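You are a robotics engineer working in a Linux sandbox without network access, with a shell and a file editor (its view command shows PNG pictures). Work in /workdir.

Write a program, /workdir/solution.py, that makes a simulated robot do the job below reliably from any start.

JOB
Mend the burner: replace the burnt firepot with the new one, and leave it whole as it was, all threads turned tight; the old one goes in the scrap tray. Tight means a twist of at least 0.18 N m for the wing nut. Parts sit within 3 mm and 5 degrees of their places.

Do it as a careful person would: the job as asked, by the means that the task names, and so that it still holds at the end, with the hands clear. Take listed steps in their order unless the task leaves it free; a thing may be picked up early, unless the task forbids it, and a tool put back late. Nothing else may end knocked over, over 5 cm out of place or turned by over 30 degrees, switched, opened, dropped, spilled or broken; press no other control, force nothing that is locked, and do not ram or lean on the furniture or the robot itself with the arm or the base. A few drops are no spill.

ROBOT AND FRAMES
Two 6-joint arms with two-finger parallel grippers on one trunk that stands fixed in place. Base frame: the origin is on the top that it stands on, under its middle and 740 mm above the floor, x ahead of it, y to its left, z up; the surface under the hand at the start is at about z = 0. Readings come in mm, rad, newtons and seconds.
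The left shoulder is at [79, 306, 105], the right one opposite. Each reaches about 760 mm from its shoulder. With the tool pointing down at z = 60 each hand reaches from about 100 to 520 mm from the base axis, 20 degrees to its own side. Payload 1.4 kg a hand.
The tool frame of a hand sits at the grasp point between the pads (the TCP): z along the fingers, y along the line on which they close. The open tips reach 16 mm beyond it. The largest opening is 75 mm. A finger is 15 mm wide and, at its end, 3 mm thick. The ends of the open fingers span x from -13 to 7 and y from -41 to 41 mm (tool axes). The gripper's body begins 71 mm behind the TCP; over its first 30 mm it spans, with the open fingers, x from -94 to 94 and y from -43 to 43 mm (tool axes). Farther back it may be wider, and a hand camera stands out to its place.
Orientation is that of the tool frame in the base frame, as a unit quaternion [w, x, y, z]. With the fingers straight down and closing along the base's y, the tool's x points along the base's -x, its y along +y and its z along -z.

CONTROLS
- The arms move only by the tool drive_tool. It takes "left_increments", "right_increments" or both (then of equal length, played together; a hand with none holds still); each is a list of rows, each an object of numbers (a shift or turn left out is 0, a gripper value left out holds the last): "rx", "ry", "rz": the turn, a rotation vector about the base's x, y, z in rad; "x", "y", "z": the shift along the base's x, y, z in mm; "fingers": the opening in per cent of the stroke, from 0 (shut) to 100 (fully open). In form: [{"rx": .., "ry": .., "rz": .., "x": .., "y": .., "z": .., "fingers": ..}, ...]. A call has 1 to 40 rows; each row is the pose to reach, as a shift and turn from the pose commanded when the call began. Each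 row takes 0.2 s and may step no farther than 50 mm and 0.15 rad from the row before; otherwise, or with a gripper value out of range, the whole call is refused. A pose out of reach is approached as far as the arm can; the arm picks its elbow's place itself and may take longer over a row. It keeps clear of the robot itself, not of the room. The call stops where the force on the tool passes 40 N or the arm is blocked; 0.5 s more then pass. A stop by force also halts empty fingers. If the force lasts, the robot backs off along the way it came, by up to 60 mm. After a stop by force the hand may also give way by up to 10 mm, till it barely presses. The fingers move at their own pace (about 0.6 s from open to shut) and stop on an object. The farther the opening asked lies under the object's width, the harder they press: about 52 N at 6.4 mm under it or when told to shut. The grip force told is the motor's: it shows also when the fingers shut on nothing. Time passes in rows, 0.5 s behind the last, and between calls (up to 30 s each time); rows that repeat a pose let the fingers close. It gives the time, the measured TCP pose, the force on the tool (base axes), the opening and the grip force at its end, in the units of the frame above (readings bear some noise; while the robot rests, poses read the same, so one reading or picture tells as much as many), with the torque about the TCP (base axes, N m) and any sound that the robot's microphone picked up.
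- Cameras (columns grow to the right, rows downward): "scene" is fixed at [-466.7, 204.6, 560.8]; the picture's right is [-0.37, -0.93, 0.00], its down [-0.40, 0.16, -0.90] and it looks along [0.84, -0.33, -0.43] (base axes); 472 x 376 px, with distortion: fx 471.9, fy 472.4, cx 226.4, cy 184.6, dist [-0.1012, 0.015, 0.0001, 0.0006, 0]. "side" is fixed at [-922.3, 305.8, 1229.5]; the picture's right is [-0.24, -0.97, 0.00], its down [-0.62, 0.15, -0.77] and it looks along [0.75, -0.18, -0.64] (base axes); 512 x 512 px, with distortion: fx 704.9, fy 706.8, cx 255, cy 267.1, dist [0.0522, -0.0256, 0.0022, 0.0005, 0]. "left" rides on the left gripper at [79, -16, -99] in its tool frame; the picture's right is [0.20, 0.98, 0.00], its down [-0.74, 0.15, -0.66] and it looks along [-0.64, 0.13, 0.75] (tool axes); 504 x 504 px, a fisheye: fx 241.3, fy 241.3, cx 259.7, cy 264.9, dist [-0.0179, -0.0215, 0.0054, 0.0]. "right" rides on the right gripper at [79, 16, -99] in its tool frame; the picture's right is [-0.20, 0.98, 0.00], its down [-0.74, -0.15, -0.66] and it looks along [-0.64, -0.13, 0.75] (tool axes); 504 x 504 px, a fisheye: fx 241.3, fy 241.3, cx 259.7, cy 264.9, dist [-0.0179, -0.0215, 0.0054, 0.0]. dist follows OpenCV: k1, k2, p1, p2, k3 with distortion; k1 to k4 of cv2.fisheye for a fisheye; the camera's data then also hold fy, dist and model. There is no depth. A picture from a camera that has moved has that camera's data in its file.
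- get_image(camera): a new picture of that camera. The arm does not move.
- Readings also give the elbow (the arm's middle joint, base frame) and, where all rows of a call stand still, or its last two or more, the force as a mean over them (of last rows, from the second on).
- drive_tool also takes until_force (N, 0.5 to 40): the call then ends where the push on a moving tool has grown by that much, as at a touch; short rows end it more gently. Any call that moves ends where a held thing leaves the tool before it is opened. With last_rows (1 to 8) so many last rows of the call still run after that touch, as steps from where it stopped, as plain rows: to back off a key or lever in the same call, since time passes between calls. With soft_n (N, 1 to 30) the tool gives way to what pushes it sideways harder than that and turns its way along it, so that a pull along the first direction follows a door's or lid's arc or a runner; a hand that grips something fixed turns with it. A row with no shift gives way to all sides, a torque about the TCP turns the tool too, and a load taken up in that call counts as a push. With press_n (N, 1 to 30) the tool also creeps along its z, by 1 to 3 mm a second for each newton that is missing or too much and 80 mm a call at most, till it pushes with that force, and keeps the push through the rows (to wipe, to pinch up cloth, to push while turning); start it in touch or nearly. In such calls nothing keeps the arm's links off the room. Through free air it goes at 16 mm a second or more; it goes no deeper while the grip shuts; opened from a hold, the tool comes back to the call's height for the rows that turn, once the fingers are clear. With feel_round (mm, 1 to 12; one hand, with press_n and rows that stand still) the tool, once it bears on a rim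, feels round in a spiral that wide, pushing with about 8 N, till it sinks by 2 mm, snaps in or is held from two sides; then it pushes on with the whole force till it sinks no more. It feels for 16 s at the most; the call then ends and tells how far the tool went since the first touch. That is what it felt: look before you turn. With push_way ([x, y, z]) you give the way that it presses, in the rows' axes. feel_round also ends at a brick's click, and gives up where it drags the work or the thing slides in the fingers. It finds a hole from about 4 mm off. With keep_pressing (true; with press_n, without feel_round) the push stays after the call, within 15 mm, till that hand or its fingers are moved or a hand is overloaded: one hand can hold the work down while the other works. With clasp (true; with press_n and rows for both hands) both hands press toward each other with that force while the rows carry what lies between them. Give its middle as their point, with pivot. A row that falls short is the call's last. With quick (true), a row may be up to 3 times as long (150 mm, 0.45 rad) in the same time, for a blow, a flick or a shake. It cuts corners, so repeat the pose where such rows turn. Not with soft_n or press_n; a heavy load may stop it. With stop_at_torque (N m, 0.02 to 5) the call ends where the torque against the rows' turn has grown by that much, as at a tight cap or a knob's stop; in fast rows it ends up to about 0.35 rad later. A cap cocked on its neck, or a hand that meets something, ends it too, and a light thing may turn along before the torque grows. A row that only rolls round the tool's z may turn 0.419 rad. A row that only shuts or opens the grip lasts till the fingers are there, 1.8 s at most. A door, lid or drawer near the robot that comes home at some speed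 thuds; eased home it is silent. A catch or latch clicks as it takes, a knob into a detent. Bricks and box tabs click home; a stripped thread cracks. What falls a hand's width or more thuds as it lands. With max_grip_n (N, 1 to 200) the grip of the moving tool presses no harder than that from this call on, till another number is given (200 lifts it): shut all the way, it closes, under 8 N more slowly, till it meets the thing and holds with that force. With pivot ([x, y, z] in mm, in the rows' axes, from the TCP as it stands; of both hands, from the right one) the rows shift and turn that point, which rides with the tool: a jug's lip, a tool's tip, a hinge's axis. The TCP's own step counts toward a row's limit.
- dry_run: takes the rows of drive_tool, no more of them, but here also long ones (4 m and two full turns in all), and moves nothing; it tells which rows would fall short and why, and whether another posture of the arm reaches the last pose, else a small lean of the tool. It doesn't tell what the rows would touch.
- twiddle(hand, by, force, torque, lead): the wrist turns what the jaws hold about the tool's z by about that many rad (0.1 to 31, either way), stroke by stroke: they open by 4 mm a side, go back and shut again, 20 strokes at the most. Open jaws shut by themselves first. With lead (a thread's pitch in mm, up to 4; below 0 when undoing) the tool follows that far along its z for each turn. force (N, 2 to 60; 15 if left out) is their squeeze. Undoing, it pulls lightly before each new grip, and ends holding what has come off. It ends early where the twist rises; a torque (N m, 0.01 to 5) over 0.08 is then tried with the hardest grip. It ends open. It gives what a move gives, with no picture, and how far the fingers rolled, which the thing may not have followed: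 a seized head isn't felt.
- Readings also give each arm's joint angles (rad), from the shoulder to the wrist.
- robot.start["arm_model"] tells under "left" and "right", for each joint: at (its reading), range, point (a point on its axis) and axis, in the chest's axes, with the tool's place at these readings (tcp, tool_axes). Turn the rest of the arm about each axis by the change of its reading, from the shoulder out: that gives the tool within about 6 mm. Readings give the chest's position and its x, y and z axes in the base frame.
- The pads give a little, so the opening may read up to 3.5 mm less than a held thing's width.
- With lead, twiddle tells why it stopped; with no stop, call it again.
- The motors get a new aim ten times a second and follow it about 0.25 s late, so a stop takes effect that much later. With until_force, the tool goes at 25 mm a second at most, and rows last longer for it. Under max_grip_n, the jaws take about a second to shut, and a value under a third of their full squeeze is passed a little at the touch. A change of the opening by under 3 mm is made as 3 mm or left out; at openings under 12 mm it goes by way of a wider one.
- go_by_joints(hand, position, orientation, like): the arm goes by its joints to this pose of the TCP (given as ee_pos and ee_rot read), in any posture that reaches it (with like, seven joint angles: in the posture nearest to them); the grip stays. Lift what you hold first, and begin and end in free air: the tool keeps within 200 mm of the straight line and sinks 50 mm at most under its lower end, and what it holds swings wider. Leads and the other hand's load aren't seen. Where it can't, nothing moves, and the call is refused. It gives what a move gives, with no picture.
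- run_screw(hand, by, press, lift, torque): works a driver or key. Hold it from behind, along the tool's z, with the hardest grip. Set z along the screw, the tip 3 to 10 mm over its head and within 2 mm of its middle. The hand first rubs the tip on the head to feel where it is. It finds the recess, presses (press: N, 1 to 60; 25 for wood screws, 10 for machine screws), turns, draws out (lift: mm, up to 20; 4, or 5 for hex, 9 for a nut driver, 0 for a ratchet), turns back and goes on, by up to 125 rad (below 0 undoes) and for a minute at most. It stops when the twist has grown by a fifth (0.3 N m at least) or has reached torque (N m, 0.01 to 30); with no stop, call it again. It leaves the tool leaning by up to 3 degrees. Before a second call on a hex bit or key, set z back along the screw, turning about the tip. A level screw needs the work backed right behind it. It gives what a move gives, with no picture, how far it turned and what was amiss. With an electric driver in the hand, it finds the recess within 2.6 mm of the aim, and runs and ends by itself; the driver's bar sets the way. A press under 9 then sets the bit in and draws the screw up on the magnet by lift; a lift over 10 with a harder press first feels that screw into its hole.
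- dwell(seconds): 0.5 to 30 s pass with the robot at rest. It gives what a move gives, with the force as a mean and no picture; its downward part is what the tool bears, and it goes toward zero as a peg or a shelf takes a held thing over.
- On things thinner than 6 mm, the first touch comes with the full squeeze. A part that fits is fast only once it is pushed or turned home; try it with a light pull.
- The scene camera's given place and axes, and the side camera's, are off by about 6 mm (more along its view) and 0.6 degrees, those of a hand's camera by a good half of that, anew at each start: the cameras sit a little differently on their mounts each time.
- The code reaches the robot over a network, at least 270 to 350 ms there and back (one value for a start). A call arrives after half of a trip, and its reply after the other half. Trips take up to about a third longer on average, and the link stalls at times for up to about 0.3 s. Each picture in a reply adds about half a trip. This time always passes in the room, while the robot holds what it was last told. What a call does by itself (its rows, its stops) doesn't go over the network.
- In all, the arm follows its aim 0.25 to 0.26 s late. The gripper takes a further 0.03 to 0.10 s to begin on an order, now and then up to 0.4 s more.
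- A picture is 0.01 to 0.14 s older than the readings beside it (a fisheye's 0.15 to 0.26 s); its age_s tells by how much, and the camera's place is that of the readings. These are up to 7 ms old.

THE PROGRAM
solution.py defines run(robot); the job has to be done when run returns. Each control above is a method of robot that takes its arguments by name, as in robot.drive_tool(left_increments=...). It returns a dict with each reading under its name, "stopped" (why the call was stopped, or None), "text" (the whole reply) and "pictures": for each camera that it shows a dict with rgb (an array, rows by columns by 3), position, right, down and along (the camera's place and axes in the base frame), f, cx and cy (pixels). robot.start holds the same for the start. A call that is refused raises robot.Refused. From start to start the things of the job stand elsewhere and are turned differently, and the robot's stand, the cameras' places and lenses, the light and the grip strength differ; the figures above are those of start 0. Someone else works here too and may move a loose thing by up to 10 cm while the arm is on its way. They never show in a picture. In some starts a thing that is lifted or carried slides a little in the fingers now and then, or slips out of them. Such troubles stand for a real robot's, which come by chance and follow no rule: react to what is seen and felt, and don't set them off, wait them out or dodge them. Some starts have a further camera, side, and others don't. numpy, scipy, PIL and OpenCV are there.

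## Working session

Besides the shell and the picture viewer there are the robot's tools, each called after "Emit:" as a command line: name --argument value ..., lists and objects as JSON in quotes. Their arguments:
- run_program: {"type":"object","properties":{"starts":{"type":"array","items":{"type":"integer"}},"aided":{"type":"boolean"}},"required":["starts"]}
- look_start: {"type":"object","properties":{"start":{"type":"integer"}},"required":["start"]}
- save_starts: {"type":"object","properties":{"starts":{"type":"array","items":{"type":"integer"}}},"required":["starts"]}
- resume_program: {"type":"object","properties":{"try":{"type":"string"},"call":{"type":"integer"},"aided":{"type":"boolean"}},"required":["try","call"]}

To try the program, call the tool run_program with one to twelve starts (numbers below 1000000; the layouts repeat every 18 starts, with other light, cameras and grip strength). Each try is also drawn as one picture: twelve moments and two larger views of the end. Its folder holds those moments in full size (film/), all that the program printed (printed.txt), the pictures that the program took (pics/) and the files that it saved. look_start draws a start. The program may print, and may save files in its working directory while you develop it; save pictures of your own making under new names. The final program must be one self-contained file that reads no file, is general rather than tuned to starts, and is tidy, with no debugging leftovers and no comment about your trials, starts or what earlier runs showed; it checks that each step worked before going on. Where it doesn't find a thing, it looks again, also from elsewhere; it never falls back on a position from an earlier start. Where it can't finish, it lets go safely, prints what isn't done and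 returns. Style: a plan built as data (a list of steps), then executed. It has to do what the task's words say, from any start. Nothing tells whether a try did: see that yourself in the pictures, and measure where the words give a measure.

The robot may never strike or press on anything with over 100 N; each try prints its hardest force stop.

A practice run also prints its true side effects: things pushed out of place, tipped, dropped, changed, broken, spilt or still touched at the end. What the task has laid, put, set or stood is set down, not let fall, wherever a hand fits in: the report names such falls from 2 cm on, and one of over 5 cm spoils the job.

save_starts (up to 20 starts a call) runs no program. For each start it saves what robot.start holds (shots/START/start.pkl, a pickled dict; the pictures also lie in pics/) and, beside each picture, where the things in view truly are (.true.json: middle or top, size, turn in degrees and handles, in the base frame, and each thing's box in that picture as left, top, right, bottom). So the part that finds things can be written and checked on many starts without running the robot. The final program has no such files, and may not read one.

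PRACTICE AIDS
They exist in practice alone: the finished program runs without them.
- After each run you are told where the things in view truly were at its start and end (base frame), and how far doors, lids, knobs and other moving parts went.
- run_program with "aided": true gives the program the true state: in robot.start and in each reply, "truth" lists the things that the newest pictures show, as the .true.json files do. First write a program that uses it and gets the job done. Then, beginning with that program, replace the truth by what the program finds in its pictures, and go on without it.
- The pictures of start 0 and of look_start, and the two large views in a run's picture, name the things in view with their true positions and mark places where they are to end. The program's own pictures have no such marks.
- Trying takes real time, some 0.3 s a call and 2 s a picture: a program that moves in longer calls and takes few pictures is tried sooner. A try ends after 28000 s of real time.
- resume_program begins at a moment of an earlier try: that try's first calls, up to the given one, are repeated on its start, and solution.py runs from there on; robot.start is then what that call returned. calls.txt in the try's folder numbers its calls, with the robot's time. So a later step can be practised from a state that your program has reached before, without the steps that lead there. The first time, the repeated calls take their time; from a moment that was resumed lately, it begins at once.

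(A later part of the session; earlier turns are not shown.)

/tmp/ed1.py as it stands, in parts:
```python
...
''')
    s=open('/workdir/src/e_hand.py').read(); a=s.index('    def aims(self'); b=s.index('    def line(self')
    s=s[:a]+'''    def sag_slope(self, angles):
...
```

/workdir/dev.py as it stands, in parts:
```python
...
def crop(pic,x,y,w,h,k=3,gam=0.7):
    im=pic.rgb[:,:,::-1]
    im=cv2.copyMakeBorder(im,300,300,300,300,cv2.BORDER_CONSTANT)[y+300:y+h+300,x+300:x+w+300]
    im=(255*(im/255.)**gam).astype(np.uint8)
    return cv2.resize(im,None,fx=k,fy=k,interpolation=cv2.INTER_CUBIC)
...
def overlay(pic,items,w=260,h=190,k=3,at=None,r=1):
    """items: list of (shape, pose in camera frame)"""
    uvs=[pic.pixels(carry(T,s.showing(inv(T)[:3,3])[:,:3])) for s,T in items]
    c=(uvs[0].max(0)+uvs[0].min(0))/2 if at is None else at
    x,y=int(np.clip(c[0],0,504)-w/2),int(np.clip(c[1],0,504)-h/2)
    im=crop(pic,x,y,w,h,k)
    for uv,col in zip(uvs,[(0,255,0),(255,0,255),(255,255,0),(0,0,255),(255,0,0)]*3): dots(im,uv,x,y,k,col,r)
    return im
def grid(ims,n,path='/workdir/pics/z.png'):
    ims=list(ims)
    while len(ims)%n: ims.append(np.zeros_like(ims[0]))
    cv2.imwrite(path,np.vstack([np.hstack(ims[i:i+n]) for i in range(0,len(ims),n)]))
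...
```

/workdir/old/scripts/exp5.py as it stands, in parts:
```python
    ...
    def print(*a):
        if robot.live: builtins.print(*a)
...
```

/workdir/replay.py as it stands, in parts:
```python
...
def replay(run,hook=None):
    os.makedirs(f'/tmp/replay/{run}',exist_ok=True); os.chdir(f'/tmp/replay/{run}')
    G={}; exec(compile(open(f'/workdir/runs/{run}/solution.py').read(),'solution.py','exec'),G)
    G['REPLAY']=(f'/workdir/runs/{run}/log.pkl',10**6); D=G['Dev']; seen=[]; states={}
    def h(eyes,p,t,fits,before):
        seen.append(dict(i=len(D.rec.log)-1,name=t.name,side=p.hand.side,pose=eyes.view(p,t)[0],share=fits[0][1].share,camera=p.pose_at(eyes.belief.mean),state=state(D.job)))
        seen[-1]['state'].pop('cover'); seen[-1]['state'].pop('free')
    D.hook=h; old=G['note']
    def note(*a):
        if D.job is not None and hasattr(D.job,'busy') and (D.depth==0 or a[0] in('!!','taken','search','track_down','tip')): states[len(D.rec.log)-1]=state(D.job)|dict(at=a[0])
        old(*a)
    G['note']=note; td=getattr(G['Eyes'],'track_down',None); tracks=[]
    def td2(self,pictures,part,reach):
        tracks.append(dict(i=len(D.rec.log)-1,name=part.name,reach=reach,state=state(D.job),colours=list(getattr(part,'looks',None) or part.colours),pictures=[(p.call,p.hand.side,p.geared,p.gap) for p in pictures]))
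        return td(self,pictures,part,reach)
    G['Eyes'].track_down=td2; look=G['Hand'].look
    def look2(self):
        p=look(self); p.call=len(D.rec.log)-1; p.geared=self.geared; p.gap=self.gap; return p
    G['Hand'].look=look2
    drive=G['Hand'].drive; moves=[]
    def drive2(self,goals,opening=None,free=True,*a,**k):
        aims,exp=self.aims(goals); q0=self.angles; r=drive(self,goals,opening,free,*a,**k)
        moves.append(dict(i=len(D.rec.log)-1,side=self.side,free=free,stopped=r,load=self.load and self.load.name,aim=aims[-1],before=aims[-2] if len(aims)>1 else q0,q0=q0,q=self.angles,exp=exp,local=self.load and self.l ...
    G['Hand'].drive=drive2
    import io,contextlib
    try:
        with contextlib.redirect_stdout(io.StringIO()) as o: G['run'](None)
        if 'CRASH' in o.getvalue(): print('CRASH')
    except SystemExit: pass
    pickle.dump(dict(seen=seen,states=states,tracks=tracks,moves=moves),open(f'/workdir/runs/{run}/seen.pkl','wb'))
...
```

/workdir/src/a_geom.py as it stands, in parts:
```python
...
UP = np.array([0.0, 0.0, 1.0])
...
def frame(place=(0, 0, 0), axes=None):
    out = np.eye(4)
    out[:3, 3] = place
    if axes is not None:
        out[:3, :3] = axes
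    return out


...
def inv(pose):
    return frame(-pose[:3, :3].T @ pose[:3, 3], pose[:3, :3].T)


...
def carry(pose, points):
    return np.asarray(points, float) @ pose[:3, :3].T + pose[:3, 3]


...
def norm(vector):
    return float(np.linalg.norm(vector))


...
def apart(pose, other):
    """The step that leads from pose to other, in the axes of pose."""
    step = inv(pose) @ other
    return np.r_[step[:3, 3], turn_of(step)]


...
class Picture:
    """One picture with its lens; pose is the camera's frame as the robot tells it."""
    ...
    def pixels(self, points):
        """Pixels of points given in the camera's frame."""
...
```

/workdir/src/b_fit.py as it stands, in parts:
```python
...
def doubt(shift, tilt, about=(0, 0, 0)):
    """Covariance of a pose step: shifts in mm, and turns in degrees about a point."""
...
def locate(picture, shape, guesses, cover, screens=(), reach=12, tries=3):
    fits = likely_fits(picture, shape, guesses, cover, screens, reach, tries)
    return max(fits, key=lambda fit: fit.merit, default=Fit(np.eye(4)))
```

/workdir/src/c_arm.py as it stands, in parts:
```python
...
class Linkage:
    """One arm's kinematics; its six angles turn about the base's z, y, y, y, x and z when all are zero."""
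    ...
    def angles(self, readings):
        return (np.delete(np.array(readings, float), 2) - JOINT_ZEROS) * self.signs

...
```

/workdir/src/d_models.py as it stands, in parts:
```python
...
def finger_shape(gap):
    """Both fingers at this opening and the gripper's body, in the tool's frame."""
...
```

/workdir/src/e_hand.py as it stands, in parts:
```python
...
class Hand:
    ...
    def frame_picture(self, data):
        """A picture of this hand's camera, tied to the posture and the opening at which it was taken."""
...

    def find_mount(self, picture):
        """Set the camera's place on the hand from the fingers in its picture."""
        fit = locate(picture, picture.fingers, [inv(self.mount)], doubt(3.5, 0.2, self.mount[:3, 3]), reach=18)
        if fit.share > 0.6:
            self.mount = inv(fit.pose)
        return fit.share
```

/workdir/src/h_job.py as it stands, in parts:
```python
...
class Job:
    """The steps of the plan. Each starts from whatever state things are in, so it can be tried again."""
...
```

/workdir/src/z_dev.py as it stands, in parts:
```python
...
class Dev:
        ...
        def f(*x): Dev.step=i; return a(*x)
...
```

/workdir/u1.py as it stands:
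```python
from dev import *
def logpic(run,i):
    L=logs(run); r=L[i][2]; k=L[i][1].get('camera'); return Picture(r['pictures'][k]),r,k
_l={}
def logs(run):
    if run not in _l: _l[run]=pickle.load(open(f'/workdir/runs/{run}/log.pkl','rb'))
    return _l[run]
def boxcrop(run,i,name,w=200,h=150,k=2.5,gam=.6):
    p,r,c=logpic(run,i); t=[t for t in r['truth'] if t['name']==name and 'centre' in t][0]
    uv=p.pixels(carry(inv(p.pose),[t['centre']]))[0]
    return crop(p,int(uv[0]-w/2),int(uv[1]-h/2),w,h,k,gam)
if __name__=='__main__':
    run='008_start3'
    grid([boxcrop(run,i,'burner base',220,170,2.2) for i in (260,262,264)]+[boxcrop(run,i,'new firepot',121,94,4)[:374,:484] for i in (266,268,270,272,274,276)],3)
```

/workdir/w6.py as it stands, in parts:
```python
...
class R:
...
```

View /workdir/pics/z.png

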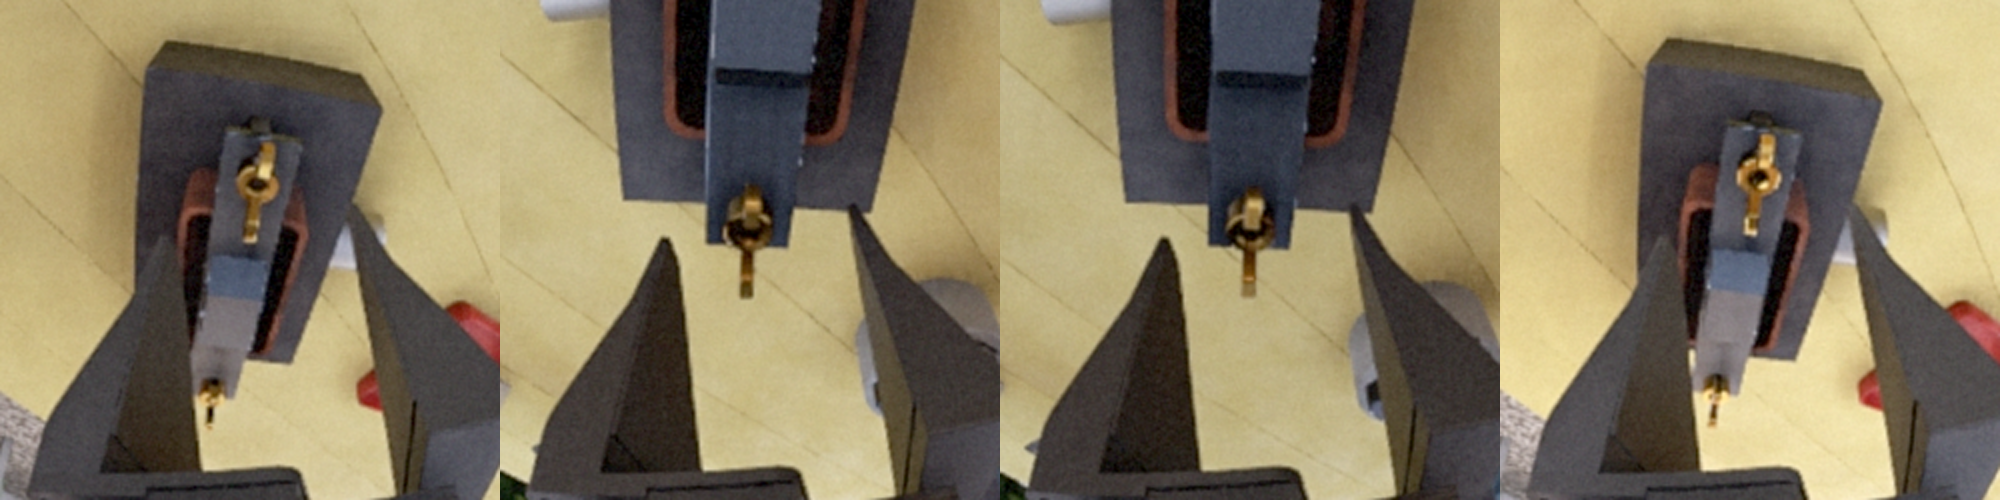

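```bash
cd /workdir && grep -h find_mount runs/015_start*/notes.txt runs/014_start*/notes.txt | awk '{printf "%s ", $4}'; echo; cat > /tmp/a.py <<'EOF'
from w6 import *
for run in ('015_start44','015_start11','015_start63','015_start57'):
  L=logs(run); job=Job(R(L[0][2]))
  for h in job.hands:
    m0=h.mount.copy(); s=h.find_mount(h.frame_picture(L[0][2]['pictures'][h.side])); m=h.mount.copy(); d=apart(m0,m)
    out=[]
    for i,(n,k,r) in enumerate(L):
        if n=='get_image' and k['camera']==h.side and len(out)<12 and i%2==0:
            h.gap=next(L[j][2][h.side+'_finger_gap'] for j in range(i,-1,-1) if h.side+'_finger_gap' in L[j][2])
            if h.gap<40: continue
            p=h.frame_picture(r['pictures'][h.side]); f=locate(p,p.fingers,[inv(m)],doubt(3.5,0.2,m[:3,3]),reach=10); out.append(np.r_[h.gap,f.share,inv(f.pose)[:3,3]-m[:3,3]])
    out=np.array(out); print(run,h.side,'%.2f'%s,'shift',m[:3,3]-m0[:3,3],'later',np.median(out,0) if len(out) else '', out.std(0)[2:] if len(out) else '')
    if run.endswith('44') and h.side=='right':
        print(out)
        h.gap=55; p=h.frame_picture(L[34][2]['pictures']['right']); p0=Picture(L[0][2]['pictures']['right'])
        grid([overlay(p,[(finger_shape(55),inv(m))],300,220,3),overlay(p0,[(finger_shape(75),inv(m))],300,220,3)],2)
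  logs.__globals__['_l'].clear()
EOF
./py /tmp/a.py
```

```text
0.82 0.96 0.95 0.96 0.97 0.97 0.89 0.93 0.97 0.97 0.83 0.64 0.97 0.86 0.96 0.98 0.95 0.95 0.87 0.96 0.93 0.95 0.82 0.96 0.97 0.98 0.95 0.96 0.97 0.97 0.89 0.94 0.89 0.93 0.97 0.97 0.83 0.64 0.97 0.86 0.96 0.98 0.92 0.98 0.90 0.95 
015_start44 left 0.83 shift [ 6.13 -1.49 -3.42] later [75.    0.81 -0.17 -0.04 -0.28] [0.06 0.08 0.19]
015_start44 right 0.64 shift [ 6.57  2.71 -0.54] later [55.    0.92  5.06 -1.43 -6.86] [0.16 0.06 0.3 ]
[[55.    0.98  5.08 -1.38 -6.84]
 [55.    0.92  5.05 -1.45 -7.06]
 [55.    0.82  5.09 -1.41 -6.83]
 [55.    0.97  5.09 -1.43 -7.  ]
 [55.5   0.85  5.33 -1.32 -7.  ]
 [55.5   0.92  5.16 -1.55 -7.4 ]
 [55.5   0.95  5.32 -1.39 -7.27]
 [54.5   0.98  4.92 -1.42 -6.6 ]
 [54.5   0.91  4.85 -1.44 -6.88]
 [54.5   0.82  4.82 -1.53 -6.29]
 [55.2   0.87  4.89 -1.43 -6.52]
 [55.2   0.94  4.96 -1.49 -6.75]]
015_start11 left 0.82 shift [-1.82 -0.46  2.39] later [55.3   0.92 -0.04 -0.09  0.25] [0.1  0.1  0.25]
015_start11 right 0.96 shift [-0.1   3.46 -2.59] later [53.8   0.63  0.35  0.11 -0.51] [0.7  0.13 1.63]
015_start63 left 0.93 shift [ 5.66 -6.55 -2.28] later [75.    0.95 -0.03  0.16 -0.21] [0.11 0.11 0.13]
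015_start63 right 0.95 shift [ 2.02 -1.2  -0.46] later [55.    0.89  0.03  0.18 -0.13] [0.14 0.13 0.26]
015_start57 left 0.95 shift [ 1.14 -3.14  1.49] later [55.4   0.87  0.08 -0.12 -0.  ] [0.13 0.09 0.3 ]
015_start57 right 0.95 shift [ 0.06 -2.05  1.48] later [74.5   0.87 -0.02  0.01  0.03] [0.16 0.06 0.24]
```

View /workdir/pics/z.png

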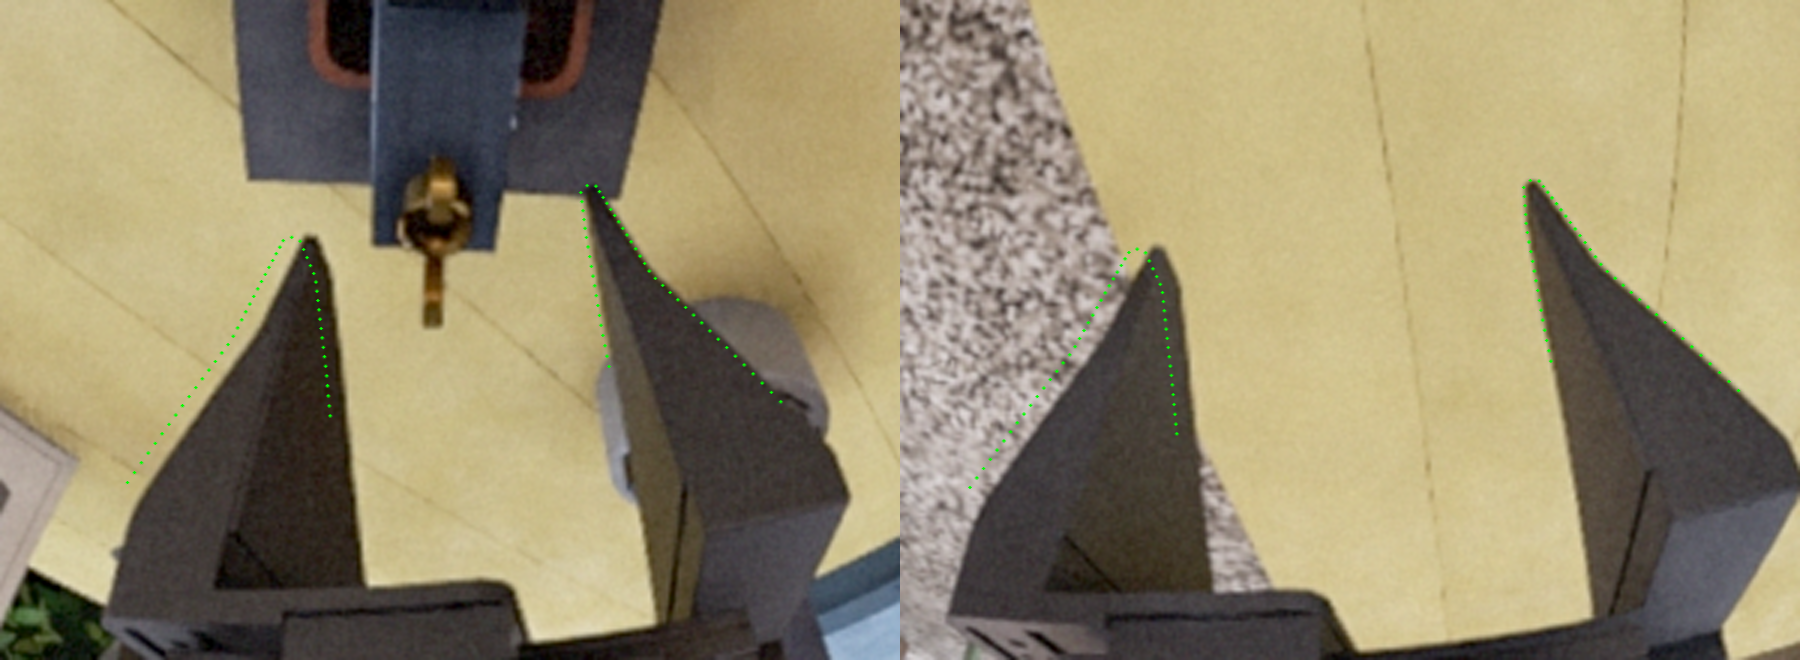

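```bash
cd /workdir && cat > /tmp/e.py <<'EOF'
import sys; sys.path.insert(0,'/tmp')
from ed1 import sub
from ed2 import cut
s=open('/workdir/src/e_hand.py').read()
i=s.index('    def find_mount(')
s=s[:i]+'''    def find_mount(self, pictures):
        """Set the camera's place on the hand from the fingers in its pictures; tells whether they show clearly."""
        guesses = [frame(depth * UP) @ inv(self.mount) for depth in (-16, -8, 0, 8, 16)]
        fits = [locate(picture, picture.fingers, guesses, doubt(5, 0.2, self.mount[:3, 3]), reach=28, tries=6)
                for picture in pictures if picture.hand is self]
        best = max(fits, key=lambda fit: fit.share)
        if best.share > 0.6:
            self.mount = inv(best.pose)
        return best.share > 0.75
'''
open('/workdir/src/e_hand.py','w').write(s)
EOF
./py /tmp/e.py; cat > /tmp/a.py <<'EOF'
from w6 import *
import dev
loc=dev.locate; F=[]
def l2(*a,**k): f=loc(*a,**k); F.append(f); return f
dev.locate=l2
for d in sorted(glob.glob('/workdir/runs/01[345]_start*')):
  run=os.path.basename(d)
  if not os.path.exists(d+'/log.pkl') or (run[:3]=='014' and os.path.exists(d.replace('014','015'))): continue
  L=logs(run); job=Job(R(L[0][2])); txt=run
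  for h in job.hands:
    m0=h.mount.copy(); del F[:]
    ps=[h.frame_picture(L[0][2]['pictures'][h.side])]+[h.frame_picture(r['pictures'][h.side]) for n,k,r in L[:22] if n=='get_image' and k['camera']==h.side]
    h.find_mount(ps); P=np.array([inv(f.pose)[:3,3]-h.mount[:3,3] for f in F])
    txt+=' | %s %s %s'%(np.round(h.mount[:3,3]-m0[:3,3]).astype(int),' '.join('%.0f'%(100*f.share) for f in F),' '.join('%.1f'%x for x in np.linalg.norm(P,axis=1)))
  print(txt,flush=True); logs.__globals__['_l'].clear()
EOF
./py /tmp/a.py
```

```text
013_start19 | [ 2  2 -1] 96 91 83 90 85 0.0 0.1 0.2 0.1 0.2 | [-3  2  4] 96 85 89 96 90 0.1 0.3 0.1 0.0 0.1
013_start22 | [-1  5 -1] 90 87 91 88 90 0.2 0.3 0.0 0.4 0.1 | [1 1 0] 94 93 74 97 90 0.1 0.1 0.2 0.0 0.4
013_start25 | [ 4 -2  0] 95 78 86 89 90 0.0 0.3 0.1 0.1 0.3 | [ 4  1 -2] 96 85 83 95 95 0.0 0.3 0.4 0.1 0.2
013_start26 | [ 6  2 -6] 83 78 97 84 83 0.1 0.4 0.0 0.3 0.2 | [-1  2 -4] 96 94 76 97 91 0.0 0.2 0.2 0.0 0.2
013_start28 | [ 3  2 -3] 98 90 94 93 96 0.0 0.1 0.2 0.3 0.1 | [1 1 0] 89 95 96 96 95 0.0 0.1 0.0 0.1 0.1
013_start30 | [-1  2 -2] 93 87 95 87 91 0.1 0.3 0.0 0.1 0.3 | [0 0 0] 96 77 86 79 96 0.1 0.6 0.1 0.1 0.0
013_start31 | [ 5  3 -1] 96 80 90 89 93 0.0 0.4 0.2 0.2 0.1 | [ 2  3 -5] 95 89 80 98 96 0.0 0.2 0.3 0.0 0.2
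013_start32 | [ 3  4 -5] 88 79 88 84 95 0.3 0.2 0.2 0.2 0.0 | [ 2  3 -4] 98 87 86 90 94 0.0 0.3 0.5 0.1 0.1
013_start33 | [ 4 -1 -3] 81 77 86 87 91 0.6 0.8 0.1 0.3 0.0 | [-3  1  2] 97 92 86 89 95 0.0 0.1 0.3 0.1 0.1
013_start34 | [-1  3  3] 93 92 94 95 89 0.2 0.1 0.2 0.0 0.4 | [2 2 2] 98 89 94 88 93 0.0 0.4 0.1 0.2 0.1
014_start2 | [ 1 -1  0] 97 87 88 92 92 0.0 0.2 0.3 0.3 0.1 | [ 2 -1 -3] 98 78 84 83 96 0.0 0.3 0.3 0.3 0.1
014_start40 | [ 4  1 -9] 89 85 88 85 92 0.3 0.4 0.2 0.4 0.0 | [ 1  2 -3] 94 96 77 98 94 0.2 0.2 0.2 0.0 0.1
014_start50 | [2 1 0] 92 85 86 87 93 0.3 0.2 0.2 0.1 0.0 | [ 4  1 -3] 98 87 89 92 93 0.0 0.3 0.2 0.0 0.0
014_start9 | [ 2  1 -3] 90 91 97 96 93 0.1 0.1 0.0 0.0 0.1 | [-3 -5  1] 95 87 87 84 96 0.0 0.3 0.3 0.3 0.0
015_start11 | [-2 -1  3] 82 86 95 92 95 0.3 0.1 0.1 0.1 0.0 | [ 0  3 -3] 96 94 88 98 93 0.1 0.2 0.4 0.0 0.1
015_start37 | [ 2 -2  0] 95 89 78 84 80 0.0 0.1 0.3 0.3 0.7 | [-2  0  1] 96 91 90 96 90 0.0 0.3 0.1 0.2 0.1
015_start38 | [ 1  0 -1] 97 85 93 91 91 0.0 0.3 0.1 0.3 0.1 | [0 2 2] 97 73 84 82 95 0.0 0.6 0.3 0.2 0.1
015_start42 | [-7 -1  8] 89 88 86 93 91 0.2 0.2 0.3 0.0 0.2 | [ 6  1 -2] 93 91 95 90 97 0.0 0.2 0.2 0.1 0.0
015_start43 | [1 2 0] 97 84 90 92 87 0.0 0.9 0.2 0.1 0.3 | [-6  0  2] 97 86 77 95 92 0.0 0.2 0.4 0.1 0.1
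015_start44 | [ 6 -1 -3] 83 80 96 78 81 0.2 0.3 0.0 0.6 0.3 | [12  1 -7] 97 90 80 97 88 0.1 0.1 0.2 0.0 0.4
015_start46 | [ 5 -4 -3] 97 90 93 94 94 0.0 0.0 0.2 0.2 0.2 | [ 7  6 -7] 86 96 96 97 95 0.1 0.1 0.0 0.0 0.1
015_start49 | [ 9  1 -8] 96 82 92 90 93 0.0 0.2 0.1 0.1 0.2 | [ 1 -3  1] 98 95 90 97 98 0.0 0.3 0.3 0.0 0.0
015_start57 | [ 1 -3  2] 95 83 87 92 88 0.0 0.4 0.1 0.2 0.1 | [ 0 -2  2] 95 92 84 92 96 0.1 0.2 0.2 0.3 0.0
015_start59 | [ 5 -1 -7] 87 85 90 93 95 0.1 0.4 0.1 0.1 0.0 | [ 1 -2  2] 96 88 88 95 94 0.0 0.5 0.3 0.1 0.1
015_start63 | [ 6 -7 -2] 93 89 96 93 91 0.2 0.1 0.0 0.2 0.1 | [ 2 -1  0] 95 83 84 78 93 0.0 0.5 0.4 0.2 0.0
```

```bash
cd /workdir && (./py replay.py 015_start42 015_start59 015_start38 > /tmp/r1 2>&1 &) ; for s in 57 63 43; do echo == $s; grep -B5 -A1 "didn't come along" runs/015_start$s/notes.txt | cut -c1-190; done; echo; grep -B7 -A12 "is jammed" runs/015_start59/notes.txt | cut -c1-150
```

```text
== 57
180 461      see burner OK ex0.74/356/c0 d [-1.0 -0.8 0.5 0.0 0.0 0.2] at [289.6 -44.6 3.1 -64.1 0.1] err [-10 2 3 -0] tilt0 
181 463      reach miss 0.7 [0.3 -0.4 -0.7] F[4 2 2] 
182 463      see burner OK ex0.74/351/c1 d [1.2 0.2 0.0 -0.0 -0.1 -0.1] at [289.9 -45.0 3.1 -64.2 0.1] err [-10 2 3 -0] tilt0 
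184 467     taken right gap 53.7 lean 0 
185 469     TESTDROP old pot [293.2 -42.2 61.1 -64.2 0.9] in burner [-1.1 4.2 58.0 0.0 1.0]
187 472     !! Trouble("the old pot didn't come along")
187 472 recover
--
304 676      aim right first nut 1.10
305 678       reach miss 0.7 [-0.6 -0.1 0.6] F[-0 -0 1] 
306 678       see first nut OK ex0.69/53/c0 d [-0.1 0.4 0.6 -0.0 -0.0 -0.2] at [145.7 107.1 4.3 -179.7 0.0] err [-9 3 4 -1] tilt0 
308 682      taken right gap 13.3 lean 0 
309 684      TESTDROP first nut [145.8 107.7 23.3 -179.5 0.1] in burner [-200.3 -63.7 20.9 -115.3 0.4]
311 687      !! Trouble("the first nut didn't come along")
311 687 recover
== 63
222 552      see burner OK ex0.71/335/c0 d [-0.2 1.0 0.2 0.1 0.1 0.2] at [244.5 -117.7 1.5 83.8 0.2] err [-8 3 1 -0] tilt0 
223 553      reach miss 0.8 [0.5 -0.6 -0.3] F[-0 -0 0] 
224 553      see burner OK ex0.70/329/c1 d [-0.5 -0.8 -0.1 0.0 0.0 -0.1] at [244.9 -118.0 1.5 83.7 0.2] err [-8 2 1 -0] tilt0 
226 557     taken right gap 53.9 lean 0 
227 559     TESTDROP old pot [245.3 -115.8 62.6 84.3 0.9] in burner [2.2 -0.0 61.1 0.6 1.0]
229 562     !! Trouble("the old pot didn't come along")
229 562 recover
== 43
235 628      see burner OK ex0.70/360/c1 d [1.5 0.1 1.2 0.1 -0.2 -0.1] at [250.2 87.3 3.3 88.6 0.2] err [14 5 3 1] tilt0 
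236 630      reach miss 0.8 [0.7 -0.1 -0.6] F[-1 -3 -3] 
237 630      see burner OK ex0.71/365/c0 d [0.2 0.0 -0.6 0.0 -0.0 -0.0] at [250.2 87.4 3.0 88.6 0.2] err [14 5 2 1] tilt0 
239 634     taken right gap 53.8 lean 16 
240 636     TESTDROP old pot [251.2 88.2 62.5 88.2 0.2] in burner [0.8 -0.8 59.6 -0.3 0.3]
242 640     !! Trouble("the old pot didn't come along")
242 640 recover

97 251     see burner OK ex0.81/415/c0 d [-0.8 -0.3 -0.0 -0.1 0.1 -0.1] at [384.0 -108.1 1.1 -32.5 0.1] err [-0 -1 1 -0] tilt0 
97 251    aim right burner 1.50
99 254     reach miss 1.5 [-0.8 -1.1 -0.9] F[-0 -0 -0] 
100 254     see burner OK ex0.82/463/c0 d [0.5 -0.0 0.1 -0.0 -0.0 0.0] at [384.2 -108.1 1.0 -32.4 0.1] err [0 -1 1 -0] tilt0 
101 256   reach miss 1.2 [0.1 -0.3 -2.1] F[2 1 -0] 
102 258   STOP right stopped in row 4 (right hand): the held thing left the tool; the commanded pose is now the F [1 -0 0] tq0.12
102 258   set_nut 87.36 gap 13.2 tq 0.12 F[1 -0 0] err [-1 -2 2 -54] tilt0 
102 258   !! Trouble('the second nut is jammed')
102 258 recover
105 263 take_off second nut
105 263  unscrew second nut
105 263   come_to_nut second nut 0.26
105 263    ways r2.1/4 r2.1/4 r2.4/8 
105 263    come_to right burner 65 55.00
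105 263     way right vias 0 gap 26 
107 266     see burner OK ex0.68/359/c0 d [-0.5 0.2 -1.1 0.1 -0.1 -0.0] at [383.7 -108.1 0.1 -32.4 0.2] err [-0 -1 -0 -0] tilt0 
107 266    ways r1.8/4 r1.8/4 r2.2/8 
107 266    come_to right burner 45
107 266     way right vias 0 gap 28 
109 271     see burner OK ex0.65/261/c0 d [0.2 0.2 1.3 0.0 -0.1 0.1] at [383.7 -108.0 0.9 -32.4 0.2] err [-1 -1 0 -0] tilt0 
```

```bash
cd /workdir && grep -n -B14 -A3 -m2 "held back" runs/015_start43/notes.txt | cut -c1-170 | cut -d- -f2-; cat > /tmp/a.py <<'EOF'
from w6 import *
import re
L=logs('015_start43')
for i,(n,k,r) in enumerate(L):
    if n=='drive_tool' and 'out of reach' in r['text']:
        side='left' if 'left_increments' in k else 'right'; K=Linkage(L[0][2],side)
        print(i,side,len(k[side+'_increments']),K.angles(r[side+'_joint angles']),r[side+'_ee_pos'],[l[:330] for l in r['text'].split('\n') if 'out of reach' in l][:1] if i<590 else '')
EOF
./py /tmp/a.py
```

```text
592 1252   way right vias 0 gap 50 
594 1255   see burner OK ex0.69/204/c1 d [1.2 0.4 -0.7 -0.1 -0.2 0.1] at [256.3 89.2 4.3 88.3 0.3] err [21 7 4 0] tilt0 
594 1255   track_down second nut True reach 70 [182.6 295.1 11.6 -36.0 116.0] inb [195 86 2] lie (116, 0) err [20 7 -0 -3] tilt116 cpu4.5
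594 1255  start_thread second nut
594 1255   fetch second nut
594 1255    ways r3.5/71 r3.8/74 l4.5/71 
594 1255    take second nut
594 1255     ways r0.0/116 r0.0/116 r0.9/128 
594 1255     pick second nut
594 1255      come_to left second nut 57 54
594 1255       way right vias 0 gap 52 
596 1267       way left vias 0 gap -8 
598 1270       see second nut OK ex0.72/39/c2 d [-1.3 4.8 6.1 -0.1 0.9 -0.3] at [177.2 289.8 13.0 -35.1 115.9] err [14 2 1 -2] tilt116 
598 1270      aim left second nut 1.80
0.07
626:599 1272        !! Trouble('the left arm was held back from a pose out of reach')
599 1272 recover
602 1278 screw_on second nut
602 1278  start_thread second nut
599 left 2 [ 0.29 -0.32  0.82 -0.25 -0.16  0.63] [160.3, 275.9, 72.5] 
605 right 26 [ 1.4   0.79 -0.57 -0.89  0.    0.11] [162.1, 266.5, 83.4] 
610 right 29 [ 1.41  0.84 -0.85 -0.66 -0.    0.12] [160.9, 266.4, 125.1] 
613 right 7 [ 1.4   0.83 -0.83 -0.67 -0.01  0.13] [165.2, 265.1, 126.6] 
614 right 27 [ 1.4   0.83 -0.83 -0.67 -0.01  0.13] [165.2, 265.0, 126.6] 
618 right 29 [ 1.4   0.83 -0.84 -0.66 -0.01  0.13] [163.1, 265.6, 126.7] 
621 right 7 [ 1.4   0.84 -0.84 -0.66 -0.01  0.13] [165.1, 265.4, 127.1] 
622 right 28 [ 1.4   0.84 -0.84 -0.66 -0.01  0.13] [165.1, 265.4, 127.2] 
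```

```bash
cd /workdir && grep -n "TESTDROP\|track_down\|!!\|STOP" runs/015_start42/notes.txt | cut -c1-170 | head -14; echo; sed -n '/TESTDROP old pot/,$p' runs/015_start59/notes.txt | grep -v ' way \| ways ' | cut -c1-175 | head -60
```

```text
252:218 515   TESTDROP new pot [357.7 -189.7 124.9 -1.3 0.4] in burner [45.3 -9.3 123.6 -9.4 0.2]
253:220 519   !! Trouble('the right arm was test drop')
264:230 535    track_down new pot False reach 200 [360.1 -187.6 130.9 -1.0 1.5] inb [47 -7 161] lie (0, 0) err [36 13 85 23] tilt64 cpu7.0
275:248 579    track_down new pot True reach 420 [664.4 -397.7 22.3 -4.3 81.0] inb [313 -287 28] lie (81, 0) err [338 -226 -49 20] tilt64 cpu28.9
279:254 622    track_down new pot False reach 70 [664.4 -397.7 22.3 -4.3 81.0] inb [313 -287 28] lie (81, 0) err [338 -226 -49 20] tilt64 cpu6.0
280:254 622    !! Trouble("I can't find the new pot")
291:262 643    track_down new pot True reach 200 [515.0 -351.9 68.8 178.9 31.1] inb [177 -207 95] lie (0, 0) err [192 -166 19 23] tilt64 cpu6.7
296:268 662    track_down new pot False reach 70 [515.0 -351.9 68.8 178.9 31.1] inb [177 -206 95] lie (0, 0) err [192 -166 19 23] tilt64 cpu7.4
307:286 707    track_down new pot True reach 420 [697.5 -428.9 0.0 -172.2 0.0] inb [348 -293 31] lie (0, 0) err [374 -228 -46 32] tilt64 cpu29.2
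311:292 749    track_down new pot False reach 70 [697.5 -428.9 0.0 -172.2 0.0] inb [348 -293 31] lie (0, 0) err [374 -228 -46 32] tilt64 cpu5.6
312:292 749    !! Trouble("I can't find the new pot")
323:300 770    track_down new pot True reach 200 [493.1 -394.1 101.6 168.1 123.2] inb [154 -205 86] lie (81, 0) err [169 -168 9 12] tilt64 cpu6.5
329:306 789    track_down new pot False reach 70 [493.1 -394.1 101.6 168.1 123.2] inb [154 -204 86] lie (81, 0) err [169 -168 9 12] tilt64 cpu5.9
340:324 833    track_down new pot True reach 420 [703.7 -407.1 21.7 -174.4 29.7] inb [356 -285 49] lie (0, 0) err [380 -221 -28 30] tilt64 cpu28.8

285 649    TESTDROP old pot [451.7 -313.6 113.5 35.7 8.1] in burner [168.7 -137.2 113.1 68.2 8.2]
287 653    !! Trouble('the right arm was test drop')
287 653 recover
290 658 discard old pot
290 658  search old pot
293 662   see burner OK ex0.81/138/c0 d [2.4 0.6 -1.2 -0.2 -0.1 0.1] at [384.5 -107.7 0.1 -32.3 0.1] err [1 -1 -0 -0] tilt0 
297 669   track_down old pot True reach 200 [516.4 -283.2 0.0 46.8 0.0] inb [205 -78 30] lie (0, 0) err [-2 -2 -12 -0] tilt21 cpu7.8
299 682   see burner OK ex0.82/70/c0 d [-1.2 -0.4 -0.2 -0.1 -0.0 0.1] at [383.6 -107.5 0.0 -32.2 0.1] err [-0 -1 -0 -0] tilt0 
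303 689   track_down old pot True reach 70 [515.6 -283.5 0.0 -133.1 0.0] inb [205 -79 30] lie (0, 0) err [-2 -3 -12 -0] tilt21 cpu9.4
303 689  fetch old pot
303 689   take old pot
303 689    pick old pot
303 689     come_to right old pot 73 75
305 704      see old pot NO ex0.34/64/c1 el0.34/64/c1/0.73 d [0.0 0.0 0.0 0.0 0.0 0.0] at [515.6 -283.5 0.0 -133.1 0.0] err [-2 -3 -12 -0] tilt21 
305 704      !! Trouble("the old pot wasn't in sight")
305 704 recover
307 708 discard old pot
307 708  search old pot
309 710   see burner OK ex0.81/67/c0 d [0.7 0.3 -0.4 0.1 -0.1 -0.1] at [383.7 -107.5 -0.3 -32.3 0.0] err [-0 -1 -1 -0] tilt0 
313 717   see burner OK ex0.70/93/c1 d [0.6 -0.8 -0.4 -0.0 -0.2 -0.1] at [383.5 -107.6 -0.3 -32.4 0.1] err [-1 -1 -1 -0] tilt0 
313 717   track_down old pot True reach 200 [516.2 -283.1 0.0 -133.2 0.0] inb [206 -77 30] lie (0, 0) err [-2 -2 -12 -0] tilt21 cpu7.6
315 730   see burner OK ex0.85/84/c1 d [-1.2 -0.2 0.5 -0.0 0.2 0.0] at [383.0 -107.4 0.1 -32.4 0.0] err [-1 -1 -0 -0] tilt0 
319 737   track_down old pot True reach 70 [515.2 -282.9 0.0 46.7 0.0] inb [206 -77 30] lie (0, 0) err [-3 -2 -12 -0] tilt21 cpu7.1
319 737  fetch old pot
319 737   take old pot
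319 737    pick old pot
319 737     come_to right old pot 73 75
321 750      see old pot NO ex0.33/66/c1 el0.32/65/c0/0.77 d [0.0 0.0 0.0 0.0 0.0 0.0] at [515.2 -282.9 0.0 46.7 0.0] err [-3 -2 -12 -0] tilt21 
321 750      !! Trouble("the old pot wasn't in sight")
321 750 recover
323 754 discard old pot
323 754  search old pot
325 756   see burner OK ex0.83/68/c0 d [0.5 0.2 -0.7 0.0 -0.1 -0.0] at [383.1 -107.3 -0.4 -32.5 0.0] err [-1 -1 -1 -0] tilt0 
329 763   see burner OK ex0.74/112/c0 d [-0.1 0.0 -0.0 0.0 -0.1 -0.1] at [383.0 -107.1 -0.4 -32.6 0.1] err [-1 -0 -1 -1] tilt0 
329 763   track_down old pot True reach 200 [515.4 -283.1 0.0 -133.2 0.0] inb [206 -77 30] lie (0, 0) err [-3 -2 -12 -0] tilt21 cpu7.8
331 776   see burner OK ex0.86/83/c1 d [-0.6 0.2 1.1 -0.0 0.1 0.1] at [383.0 -106.8 0.3 -32.5 0.0] err [-1 -0 -0 -1] tilt0 
335 783   track_down old pot True reach 70 [513.9 -282.3 0.0 -134.2 0.0] inb [205 -78 30] lie (0, 0) err [-4 -1 -12 -1] tilt21 cpu7.3
335 783  fetch old pot
335 783   take old pot
335 783    pick old pot
335 783     come_to right old pot 73 75
337 797      see old pot NO ex0.37/77/c2 el0.29/60/c2/0.64 d [0.0 0.0 0.0 0.0 0.0 0.0] at [513.9 -282.3 0.0 -134.2 0.0] err [-4 -1 -12 -1] tilt21 
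337 797      !! Trouble("the old pot wasn't in sight")
337 797 recover
339 801 discard old pot
339 801  search old pot
341 803   see burner OK ex0.86/56/c0 d [0.9 0.3 -0.7 -0.0 -0.0 0.0] at [383.6 -106.8 -0.0 -32.5 0.0] err [-0 -0 -1 -1] tilt0 
345 810   track_down old pot True reach 200 [515.2 -282.6 0.0 46.7 0.0] inb [205 -78 30] lie (0, 0) err [-3 -2 -12 -0] tilt21 cpu8.2
347 823   see burner OK ex0.88/62/c0 d [-0.8 -0.7 0.1 -0.0 0.0 -0.0] at [383.0 -106.9 0.1 -32.6 0.0] err [-1 -0 -0 -1] tilt0 
351 830   track_down old pot True reach 70 [515.1 -283.4 0.0 -132.0 0.0] inb [206 -78 30] lie (0, 0) err [-3 -2 -12 1] tilt21 cpu6.7
351 830  fetch old pot
351 830   take old pot
351 830    pick old pot
351 830     come_to right old pot 73 75
353 843      see old pot NO ex0.24/56/c3 el0.31/85/c1/0.59 d [0.0 0.0 0.0 0.0 0.0 0.0] at [515.1 -283.4 0.0 -132.0 0.0] err [-3 -2 -12 1] tilt21 
353 843      !! Trouble("the old pot wasn't in sight")
353 843 recover
355 846 discard old pot
355 846  search old pot
357 849   see burner OK ex0.82/69/c0 d [1.0 -0.2 -1.0 0.0 -0.1 -0.0] at [383.1 -107.0 -0.5 -32.6 0.0] err [-1 -0 -1 -1] tilt0 
```

```bash
cd /workdir && sed -n '/^599 1272 recover/,$p' runs/015_start43/notes.txt | cut -c1-130 | head -40; cat > /tmp/a.py <<'EOF'
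from w6 import *
L=logs('015_start43')
for i in (599,605,610,613):
    r=L[i][2]; K=Linkage(L[0][2],'left'); print(i,K.angles(r['left_joint angles']),[l[:400] for l in r['text'].split('\n') if 'out of reach' in l][:1])
EOF
./py /tmp/a.py; grep -n "free_spot" runs/015_start43/notes.txt | cut -c1-80
```

```text
599 1272 recover
602 1278 screw_on second nut
602 1278  start_thread second nut
602 1278   fetch second nut
602 1278    ways l3.5/71 l3.8/74 r4.5/71 
602 1278    take second nut
602 1278     ways l0.0/116 l0.0/116 l0.9/128 
602 1278     pick second nut
602 1278      come_to right second nut 57 44.56
602 1278       way left vias 2 gap 3 
604 1284       way right vias 0 gap 1 
605 1291       STOP right held back from a pose out of reach F [-1 -12 -2] tq0.06
605 1291       !! Trouble('the right arm was held back from a pose out of reach')
605 1291 recover
608 1296 screw_on second nut
608 1296  start_thread second nut
608 1296   fetch second nut
608 1296    ways r3.5/71 r3.8/74 l4.5/71 
608 1296    take second nut
608 1296     ways r0.0/116 r0.0/116 r0.9/128 
608 1296     pick second nut
608 1296      come_to right second nut 57 44.56
609 1298       way right vias 2 gap -15 
610 1300       STOP right held back from a pose out of reach F [-1 -2 -2] tq-0.01
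610 1300       !! Trouble('the right arm was held back from a pose out of reach')
610 1300 recover
613 1304  STOP right held back from a pose out of reach F [1 6 1] tq-0.02
613 1304  !! Trouble('the right arm was held back from a pose out of reach')
613 1304 screw_on second nut
613 1304  start_thread second nut
613 1304   fetch second nut
613 1304    ways r3.5/71 r3.8/74 l4.5/71 
613 1304    take second nut
613 1304     ways r0.0/116 r0.0/116 r0.9/128 
613 1304     pick second nut
613 1304      come_to left second nut 57 26.38
613 1304       way right vias 2 gap -25 
614 1306       STOP right held back from a pose out of reach F [2 4 2] tq-0.01
614 1306       !! Trouble('the right arm was held back from a pose out of reach')
614 1306 recover
599 [ 0.29 -0.32  0.82 -0.25 -0.16  0.63] ["left hand out of reach, approached as far as the arm can: row 1 (row 1: the arm would meet the robot's body; short by 10.0 mm and 0.017 rad)"]
605 [ 0.15 -0.35 -0.19 -0.09 -0.01  0.  ] ['right hand out of reach, approached as far as the arm can: row 26 (row 26: the arm would meet the other arm; short by 4.0 mm and 0.0 rad)']
610 [ 0.15 -0.35 -0.19 -0.09 -0.01  0.  ] ['right hand out of reach, approached as far as the arm can: row 1 (row 1: the arm would meet the other arm; short by 7.0 mm and 0.0 rad)']
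613 [ 0.15 -0.35 -0.19 -0.09 -0.01  0.  ] ['right hand out of reach, approached as far as the arm can: row 1 (row 1: the arm would meet the other arm; short by 12.0 mm and 0.017 rad)']
92:75 211    free_spot [220.0 -125.0 0.0 180.0 0.0] 
169:135 384    free_spot [245.0 300.0 0.0 90.0 0.0] 
211:173 465    free_spot [243.8 302.0 1.5 30.0 12.0] 
251:207 552   free_spot [320.0 425.0 0.0 180.0 0.0] 
```

```bash
cd /workdir && sed -n '/TESTDROP first nut/,$p' runs/015_start38/notes.txt | grep 'TESTDROP\|track_down\|!!\|see first\|taken\|lower' | cut -c1-175 | head -32; echo; sed -n '/TESTDROP new pot/,$p' runs/015_start46/notes.txt | grep 'TESTDROP\|track_down\|!!\|seated\|taken\|lower\|see new' | cut -c1-165 | head -50
```

```text
364 774    TESTDROP first nut [228.5 24.9 127.2 111.4 0.5] in burner [-103.6 -22.5 125.5 178.2 0.8]
366 778    !! Trouble('the right arm was test drop')
376 794   track_down first nut True reach 200 [163.5 31.8 7.4 -134.5 90.0] inb [-145 -83 4] lie (90, 0) err [-2 5 0 2] tilt90 cpu4.8
382 812   track_down first nut True reach 70 [161.3 31.5 7.4 -138.5 90.0] inb [-145 -84 4] lie (90, 0) err [-4 5 0 -2] tilt90 cpu4.2
386 827       see first nut OK ex0.44/31/c6 d [3.0 4.3 -5.2 0.7 -1.2 -0.9] at [162.1 26.6 10.0 -139.4 90.5] err [-3 0 3 -2] tilt90 
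389 830       see first nut NO ex0.40/29/c3 d [0.0 -0.3 0.0 -0.1 0.0 0.1] at [162.1 26.6 9.7 -139.4 90.4] err [-3 0 3 -2] tilt90 
389 830       !! Trouble("the first nut wasn't in sight")
398 846   track_down first nut True reach 200 [162.4 28.5 7.4 -137.5 90.0] inb [-144 -83 3] lie (90, 0) err [-3 2 0 -0] tilt90 cpu4.4
404 864   track_down first nut True reach 70 [161.3 28.4 7.4 -135.8 90.0] inb [-144 -84 3] lie (90, 0) err [-4 1 0 1] tilt90 cpu4.4
408 881       see first nut NO ex0.40/23/c2 d [0.0 0.0 0.0 0.0 0.0 0.0] at [161.3 28.4 7.4 -135.8 90.0] err [-4 1 0 1] tilt90 
408 881       !! Trouble("the first nut wasn't in sight")
418 898   track_down first nut True reach 200 [161.7 28.8 11.6 -139.9 116.0] inb [-142 -84 3] lie (116, 0) err [-3 2 -0 -3] tilt90 cpu5.1
424 917   track_down first nut True reach 70 [162.1 31.3 7.4 -136.5 90.0] inb [-144 -83 5] lie (90, 0) err [-4 4 0 0] tilt90 cpu4.1
428 932       see first nut NO ex0.40/28/c5 d [0.0 0.0 0.0 0.0 0.0 0.0] at [162.1 31.3 7.4 -136.5 90.0] err [-4 4 0 0] tilt90 
428 932       !! Trouble("the first nut wasn't in sight")
436 946   track_down first nut True reach 200 [162.9 29.6 7.4 -134.7 90.0] inb [-144 -83 3] lie (90, 0) err [-3 2 0 2] tilt90 cpu4.8
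442 964   track_down first nut True reach 70 [161.7 28.9 7.4 -135.5 90.0] inb [-144 -83 4] lie (90, 0) err [-4 2 0 2] tilt90 cpu3.9
445 974       see first nut OK ex0.49/35/c8 d [0.0 2.2 -0.8 0.4 -1.2 -0.8] at [162.0 28.4 9.1 -136.5 90.3] err [-4 2 2 1] tilt90 
448 977       see first nut OK ex0.45/36/c4 d [0.6 0.7 0.8 0.5 -0.2 -0.2] at [161.0 28.7 9.5 -136.6 90.8] err [-5 2 2 0] tilt90 
452 981       see first nut OK ex0.45/36/c12 d [-0.1 0.3 -0.1 0.6 -0.2 -0.7] at [160.9 28.7 9.7 -136.7 91.3] err [-5 2 2 0] tilt90 
455 985      lower -0.2 F[-2 1 12] 
458 990      taken left gap 36.0 lean 66 
460 992      see first nut OK ex0.50/35/c6 ex0.50/36/c6 d [-0.2 0.4 1.5 2.9 -0.4 -0.6] loc [-11.4 0.2 16.6 -53.7 -53.7 78.7] err [-5 3 2 -1] tilt90 
463 999       see first nut OK ex0.52/38/c5 ex0.53/39/c5 d [0.0 1.1 1.1 0.2 -0.4 -0.6] loc [-10.8 0.1 15.1 -53.9 -53.9 79.4] err [-4 4 2 -0] tilt86 
468 1006       lower 1.7 F[2 4 9] 
472 1010       see first nut OK ex0.48/35/c7 d [1.5 -1.3 -4.1 0.0 -7.6 -0.2] at [136.8 88.4 8.6 142.9 90.0] err [-7 0 2 -8] tilt90 
475 1014       see first nut OK ex0.46/33/c3 d [0.7 -2.5 0.7 -0.1 0.1 -0.0] at [136.3 88.4 7.4 143.0 90.0] err [-8 0 0 -8] tilt90 
479 1018       see first nut NO ex0.39/29/c3 d [-0.0 0.3 -0.0 -0.0 0.0 0.0] at [136.3 88.4 7.7 143.0 90.0] err [-8 0 1 -8] tilt90 
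479 1018       !! Trouble("the first nut wasn't in sight")
488 1037   track_down first nut True reach 200 [140.7 85.2 7.4 156.7 90.0] inb [-201 -68 4] lie (90, 0) err [-6 -2 0 6] tilt90 cpu5.2
494 1057   track_down first nut True reach 70 [141.0 89.3 7.4 152.1 90.0] inb [-203 -65 4] lie (90, 0) err [-5 2 0 1] tilt90 cpu4.2
497 1072       see first nut OK ex0.68/34/c2 d [3.0 -2.9 0.8 -0.0 0.5 0.0] at [138.9 91.1 5.1 152.5 90.0] err [-7 4 -2 1] tilt90 
```

```bash
cd /workdir && sed -n '/fit_in new pot/,/fit_in bar/p' runs/015_start46/notes.txt | grep 'TESTDROP\|track_down\|!!\|seated\|taken\|lower\|see new' | cut -c1-165 | awk 'NR<22 || NR>62' | head -50; cat > /tmp/a.py <<'EOF'
from w6 import *
ims=[]
for i in (386,389,408,448,472,479):
    p,r,c=logpic('015_start38',i); t=min([t for t in r['truth'] if t['name']=='wing nut' and 'centre' in t],key=lambda t:t['centre'][0]); b=t.get('box') or t.get('boxes')
    uv=p.pixels(carry(inv(p.pose),t['centre'])); ims.append(crop(p,int(uv[0])-60,int(uv[1])-60,120,120,2.5))
grid(ims,6)
EOF
./py /tmp/a.py
```

```text
329 738      see new pot OK ex0.81/155/c0 d [-0.7 -0.1 4.3 0.1 0.2 0.3] at [427.1 286.8 1.6 66.6 0.2] err [19 -10 2 -1] tilt0 
333 742      see new pot OK ex0.79/173/c0 d [0.2 0.2 -0.3 0.1 0.0 0.1] at [427.3 287.0 1.4 66.7 0.1] err [19 -10 1 -1] tilt0 
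338 747      see new pot OK ex0.79/208/c0 d [-0.2 -0.9 -0.3 0.2 -0.1 -0.0] at [428.0 286.5 1.1 66.6 0.1] err [20 -10 1 -1] tilt0 
341 750      see new pot OK ex0.79/209/c0 d [0.3 0.2 0.5 0.1 0.0 0.0] at [428.1 286.6 1.4 66.7 0.1] err [20 -10 1 -1] tilt0 
343 753     taken left gap 53.8 lean 0 
345 756     see new pot OK ex0.75/177/c0 d [-0.2 0.0 0.0 0.2 -0.1 0.1] loc [0.4 0.0 52.9 -0.2 0.2 -0.1] err [20 -10 2 -2] tilt0 
348 764   see new pot OK ex0.76/179/c0 d [-0.0 0.1 -0.0 0.1 0.0 0.1] loc [0.4 0.1 53.0 -0.3 0.3 -0.2] err [19 -2 4 -0] tilt0 
351 767   see new pot OK ex0.74/175/c0 d [-0.0 0.0 -0.0 0.0 0.0 0.0] loc [0.4 0.1 53.0 -0.4 0.3 -0.2] err [19 -4 2 -1] tilt1 
358 774   see new pot OK ex0.74/174/c0 d [0.1 0.0 -0.0 0.0 -0.1 0.0] loc [0.3 0.2 53.0 -0.4 0.2 -0.2] err [20 -5 2 -1] tilt0 
362 778   see new pot OK ex0.74/174/c0 d [-0.1 0.0 0.0 0.0 0.1 0.0] loc [0.4 0.2 53.0 -0.4 0.2 -0.2] err [20 -5 2 -2] tilt0 
364 781  lower 25.0 F[2 -0 9] 
365 781  see new pot OK ex0.78/172/c0 d [-0.0 0.0 0.0 0.0 -0.0 0.0] loc [0.4 0.2 53.0 -0.4 0.2 -0.2] err [21 -5 3 -2] tilt0 
365 781  seated False [-0.6 -1.4 24.6 0.2 0.1] 
370 786   see new pot OK ex0.74/174/c0 d [0.1 0.0 0.0 0.0 -0.1 0.0] loc [0.3 0.2 52.9 -0.4 0.1 -0.2] err [20 -4 2 -1] tilt0 
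372 789  lower 24.9 F[4 1 9] 
373 789  see new pot OK ex0.77/170/c0 d [-0.3 0.0 0.1 0.0 0.3 -0.0] loc [0.6 0.2 52.9 -0.4 0.4 -0.2] err [21 -5 3 -2] tilt0 
373 789  seated False [-0.4 -1.3 24.7 0.2 0.3] 
377 793   see new pot OK ex0.76/181/c0 d [0.3 0.0 -0.1 -0.0 -0.2 0.0] loc [0.3 0.2 52.9 -0.4 0.2 -0.2] err [19 -5 3 -1] tilt0 
380 796   see new pot OK ex0.75/176/c0 d [0.1 0.0 -0.1 -0.0 -0.0 0.0] loc [0.2 0.2 53.0 -0.4 0.1 -0.2] err [20 -5 3 -1] tilt0 
382 799  lower 24.6 F[-0 1 8] 
383 799  see new pot OK ex0.73/172/c0 d [-0.1 0.0 0.0 0.0 0.1 -0.0] loc [0.3 0.2 53.0 -0.5 0.2 -0.2] err [20 -4 3 -1] tilt0 
```

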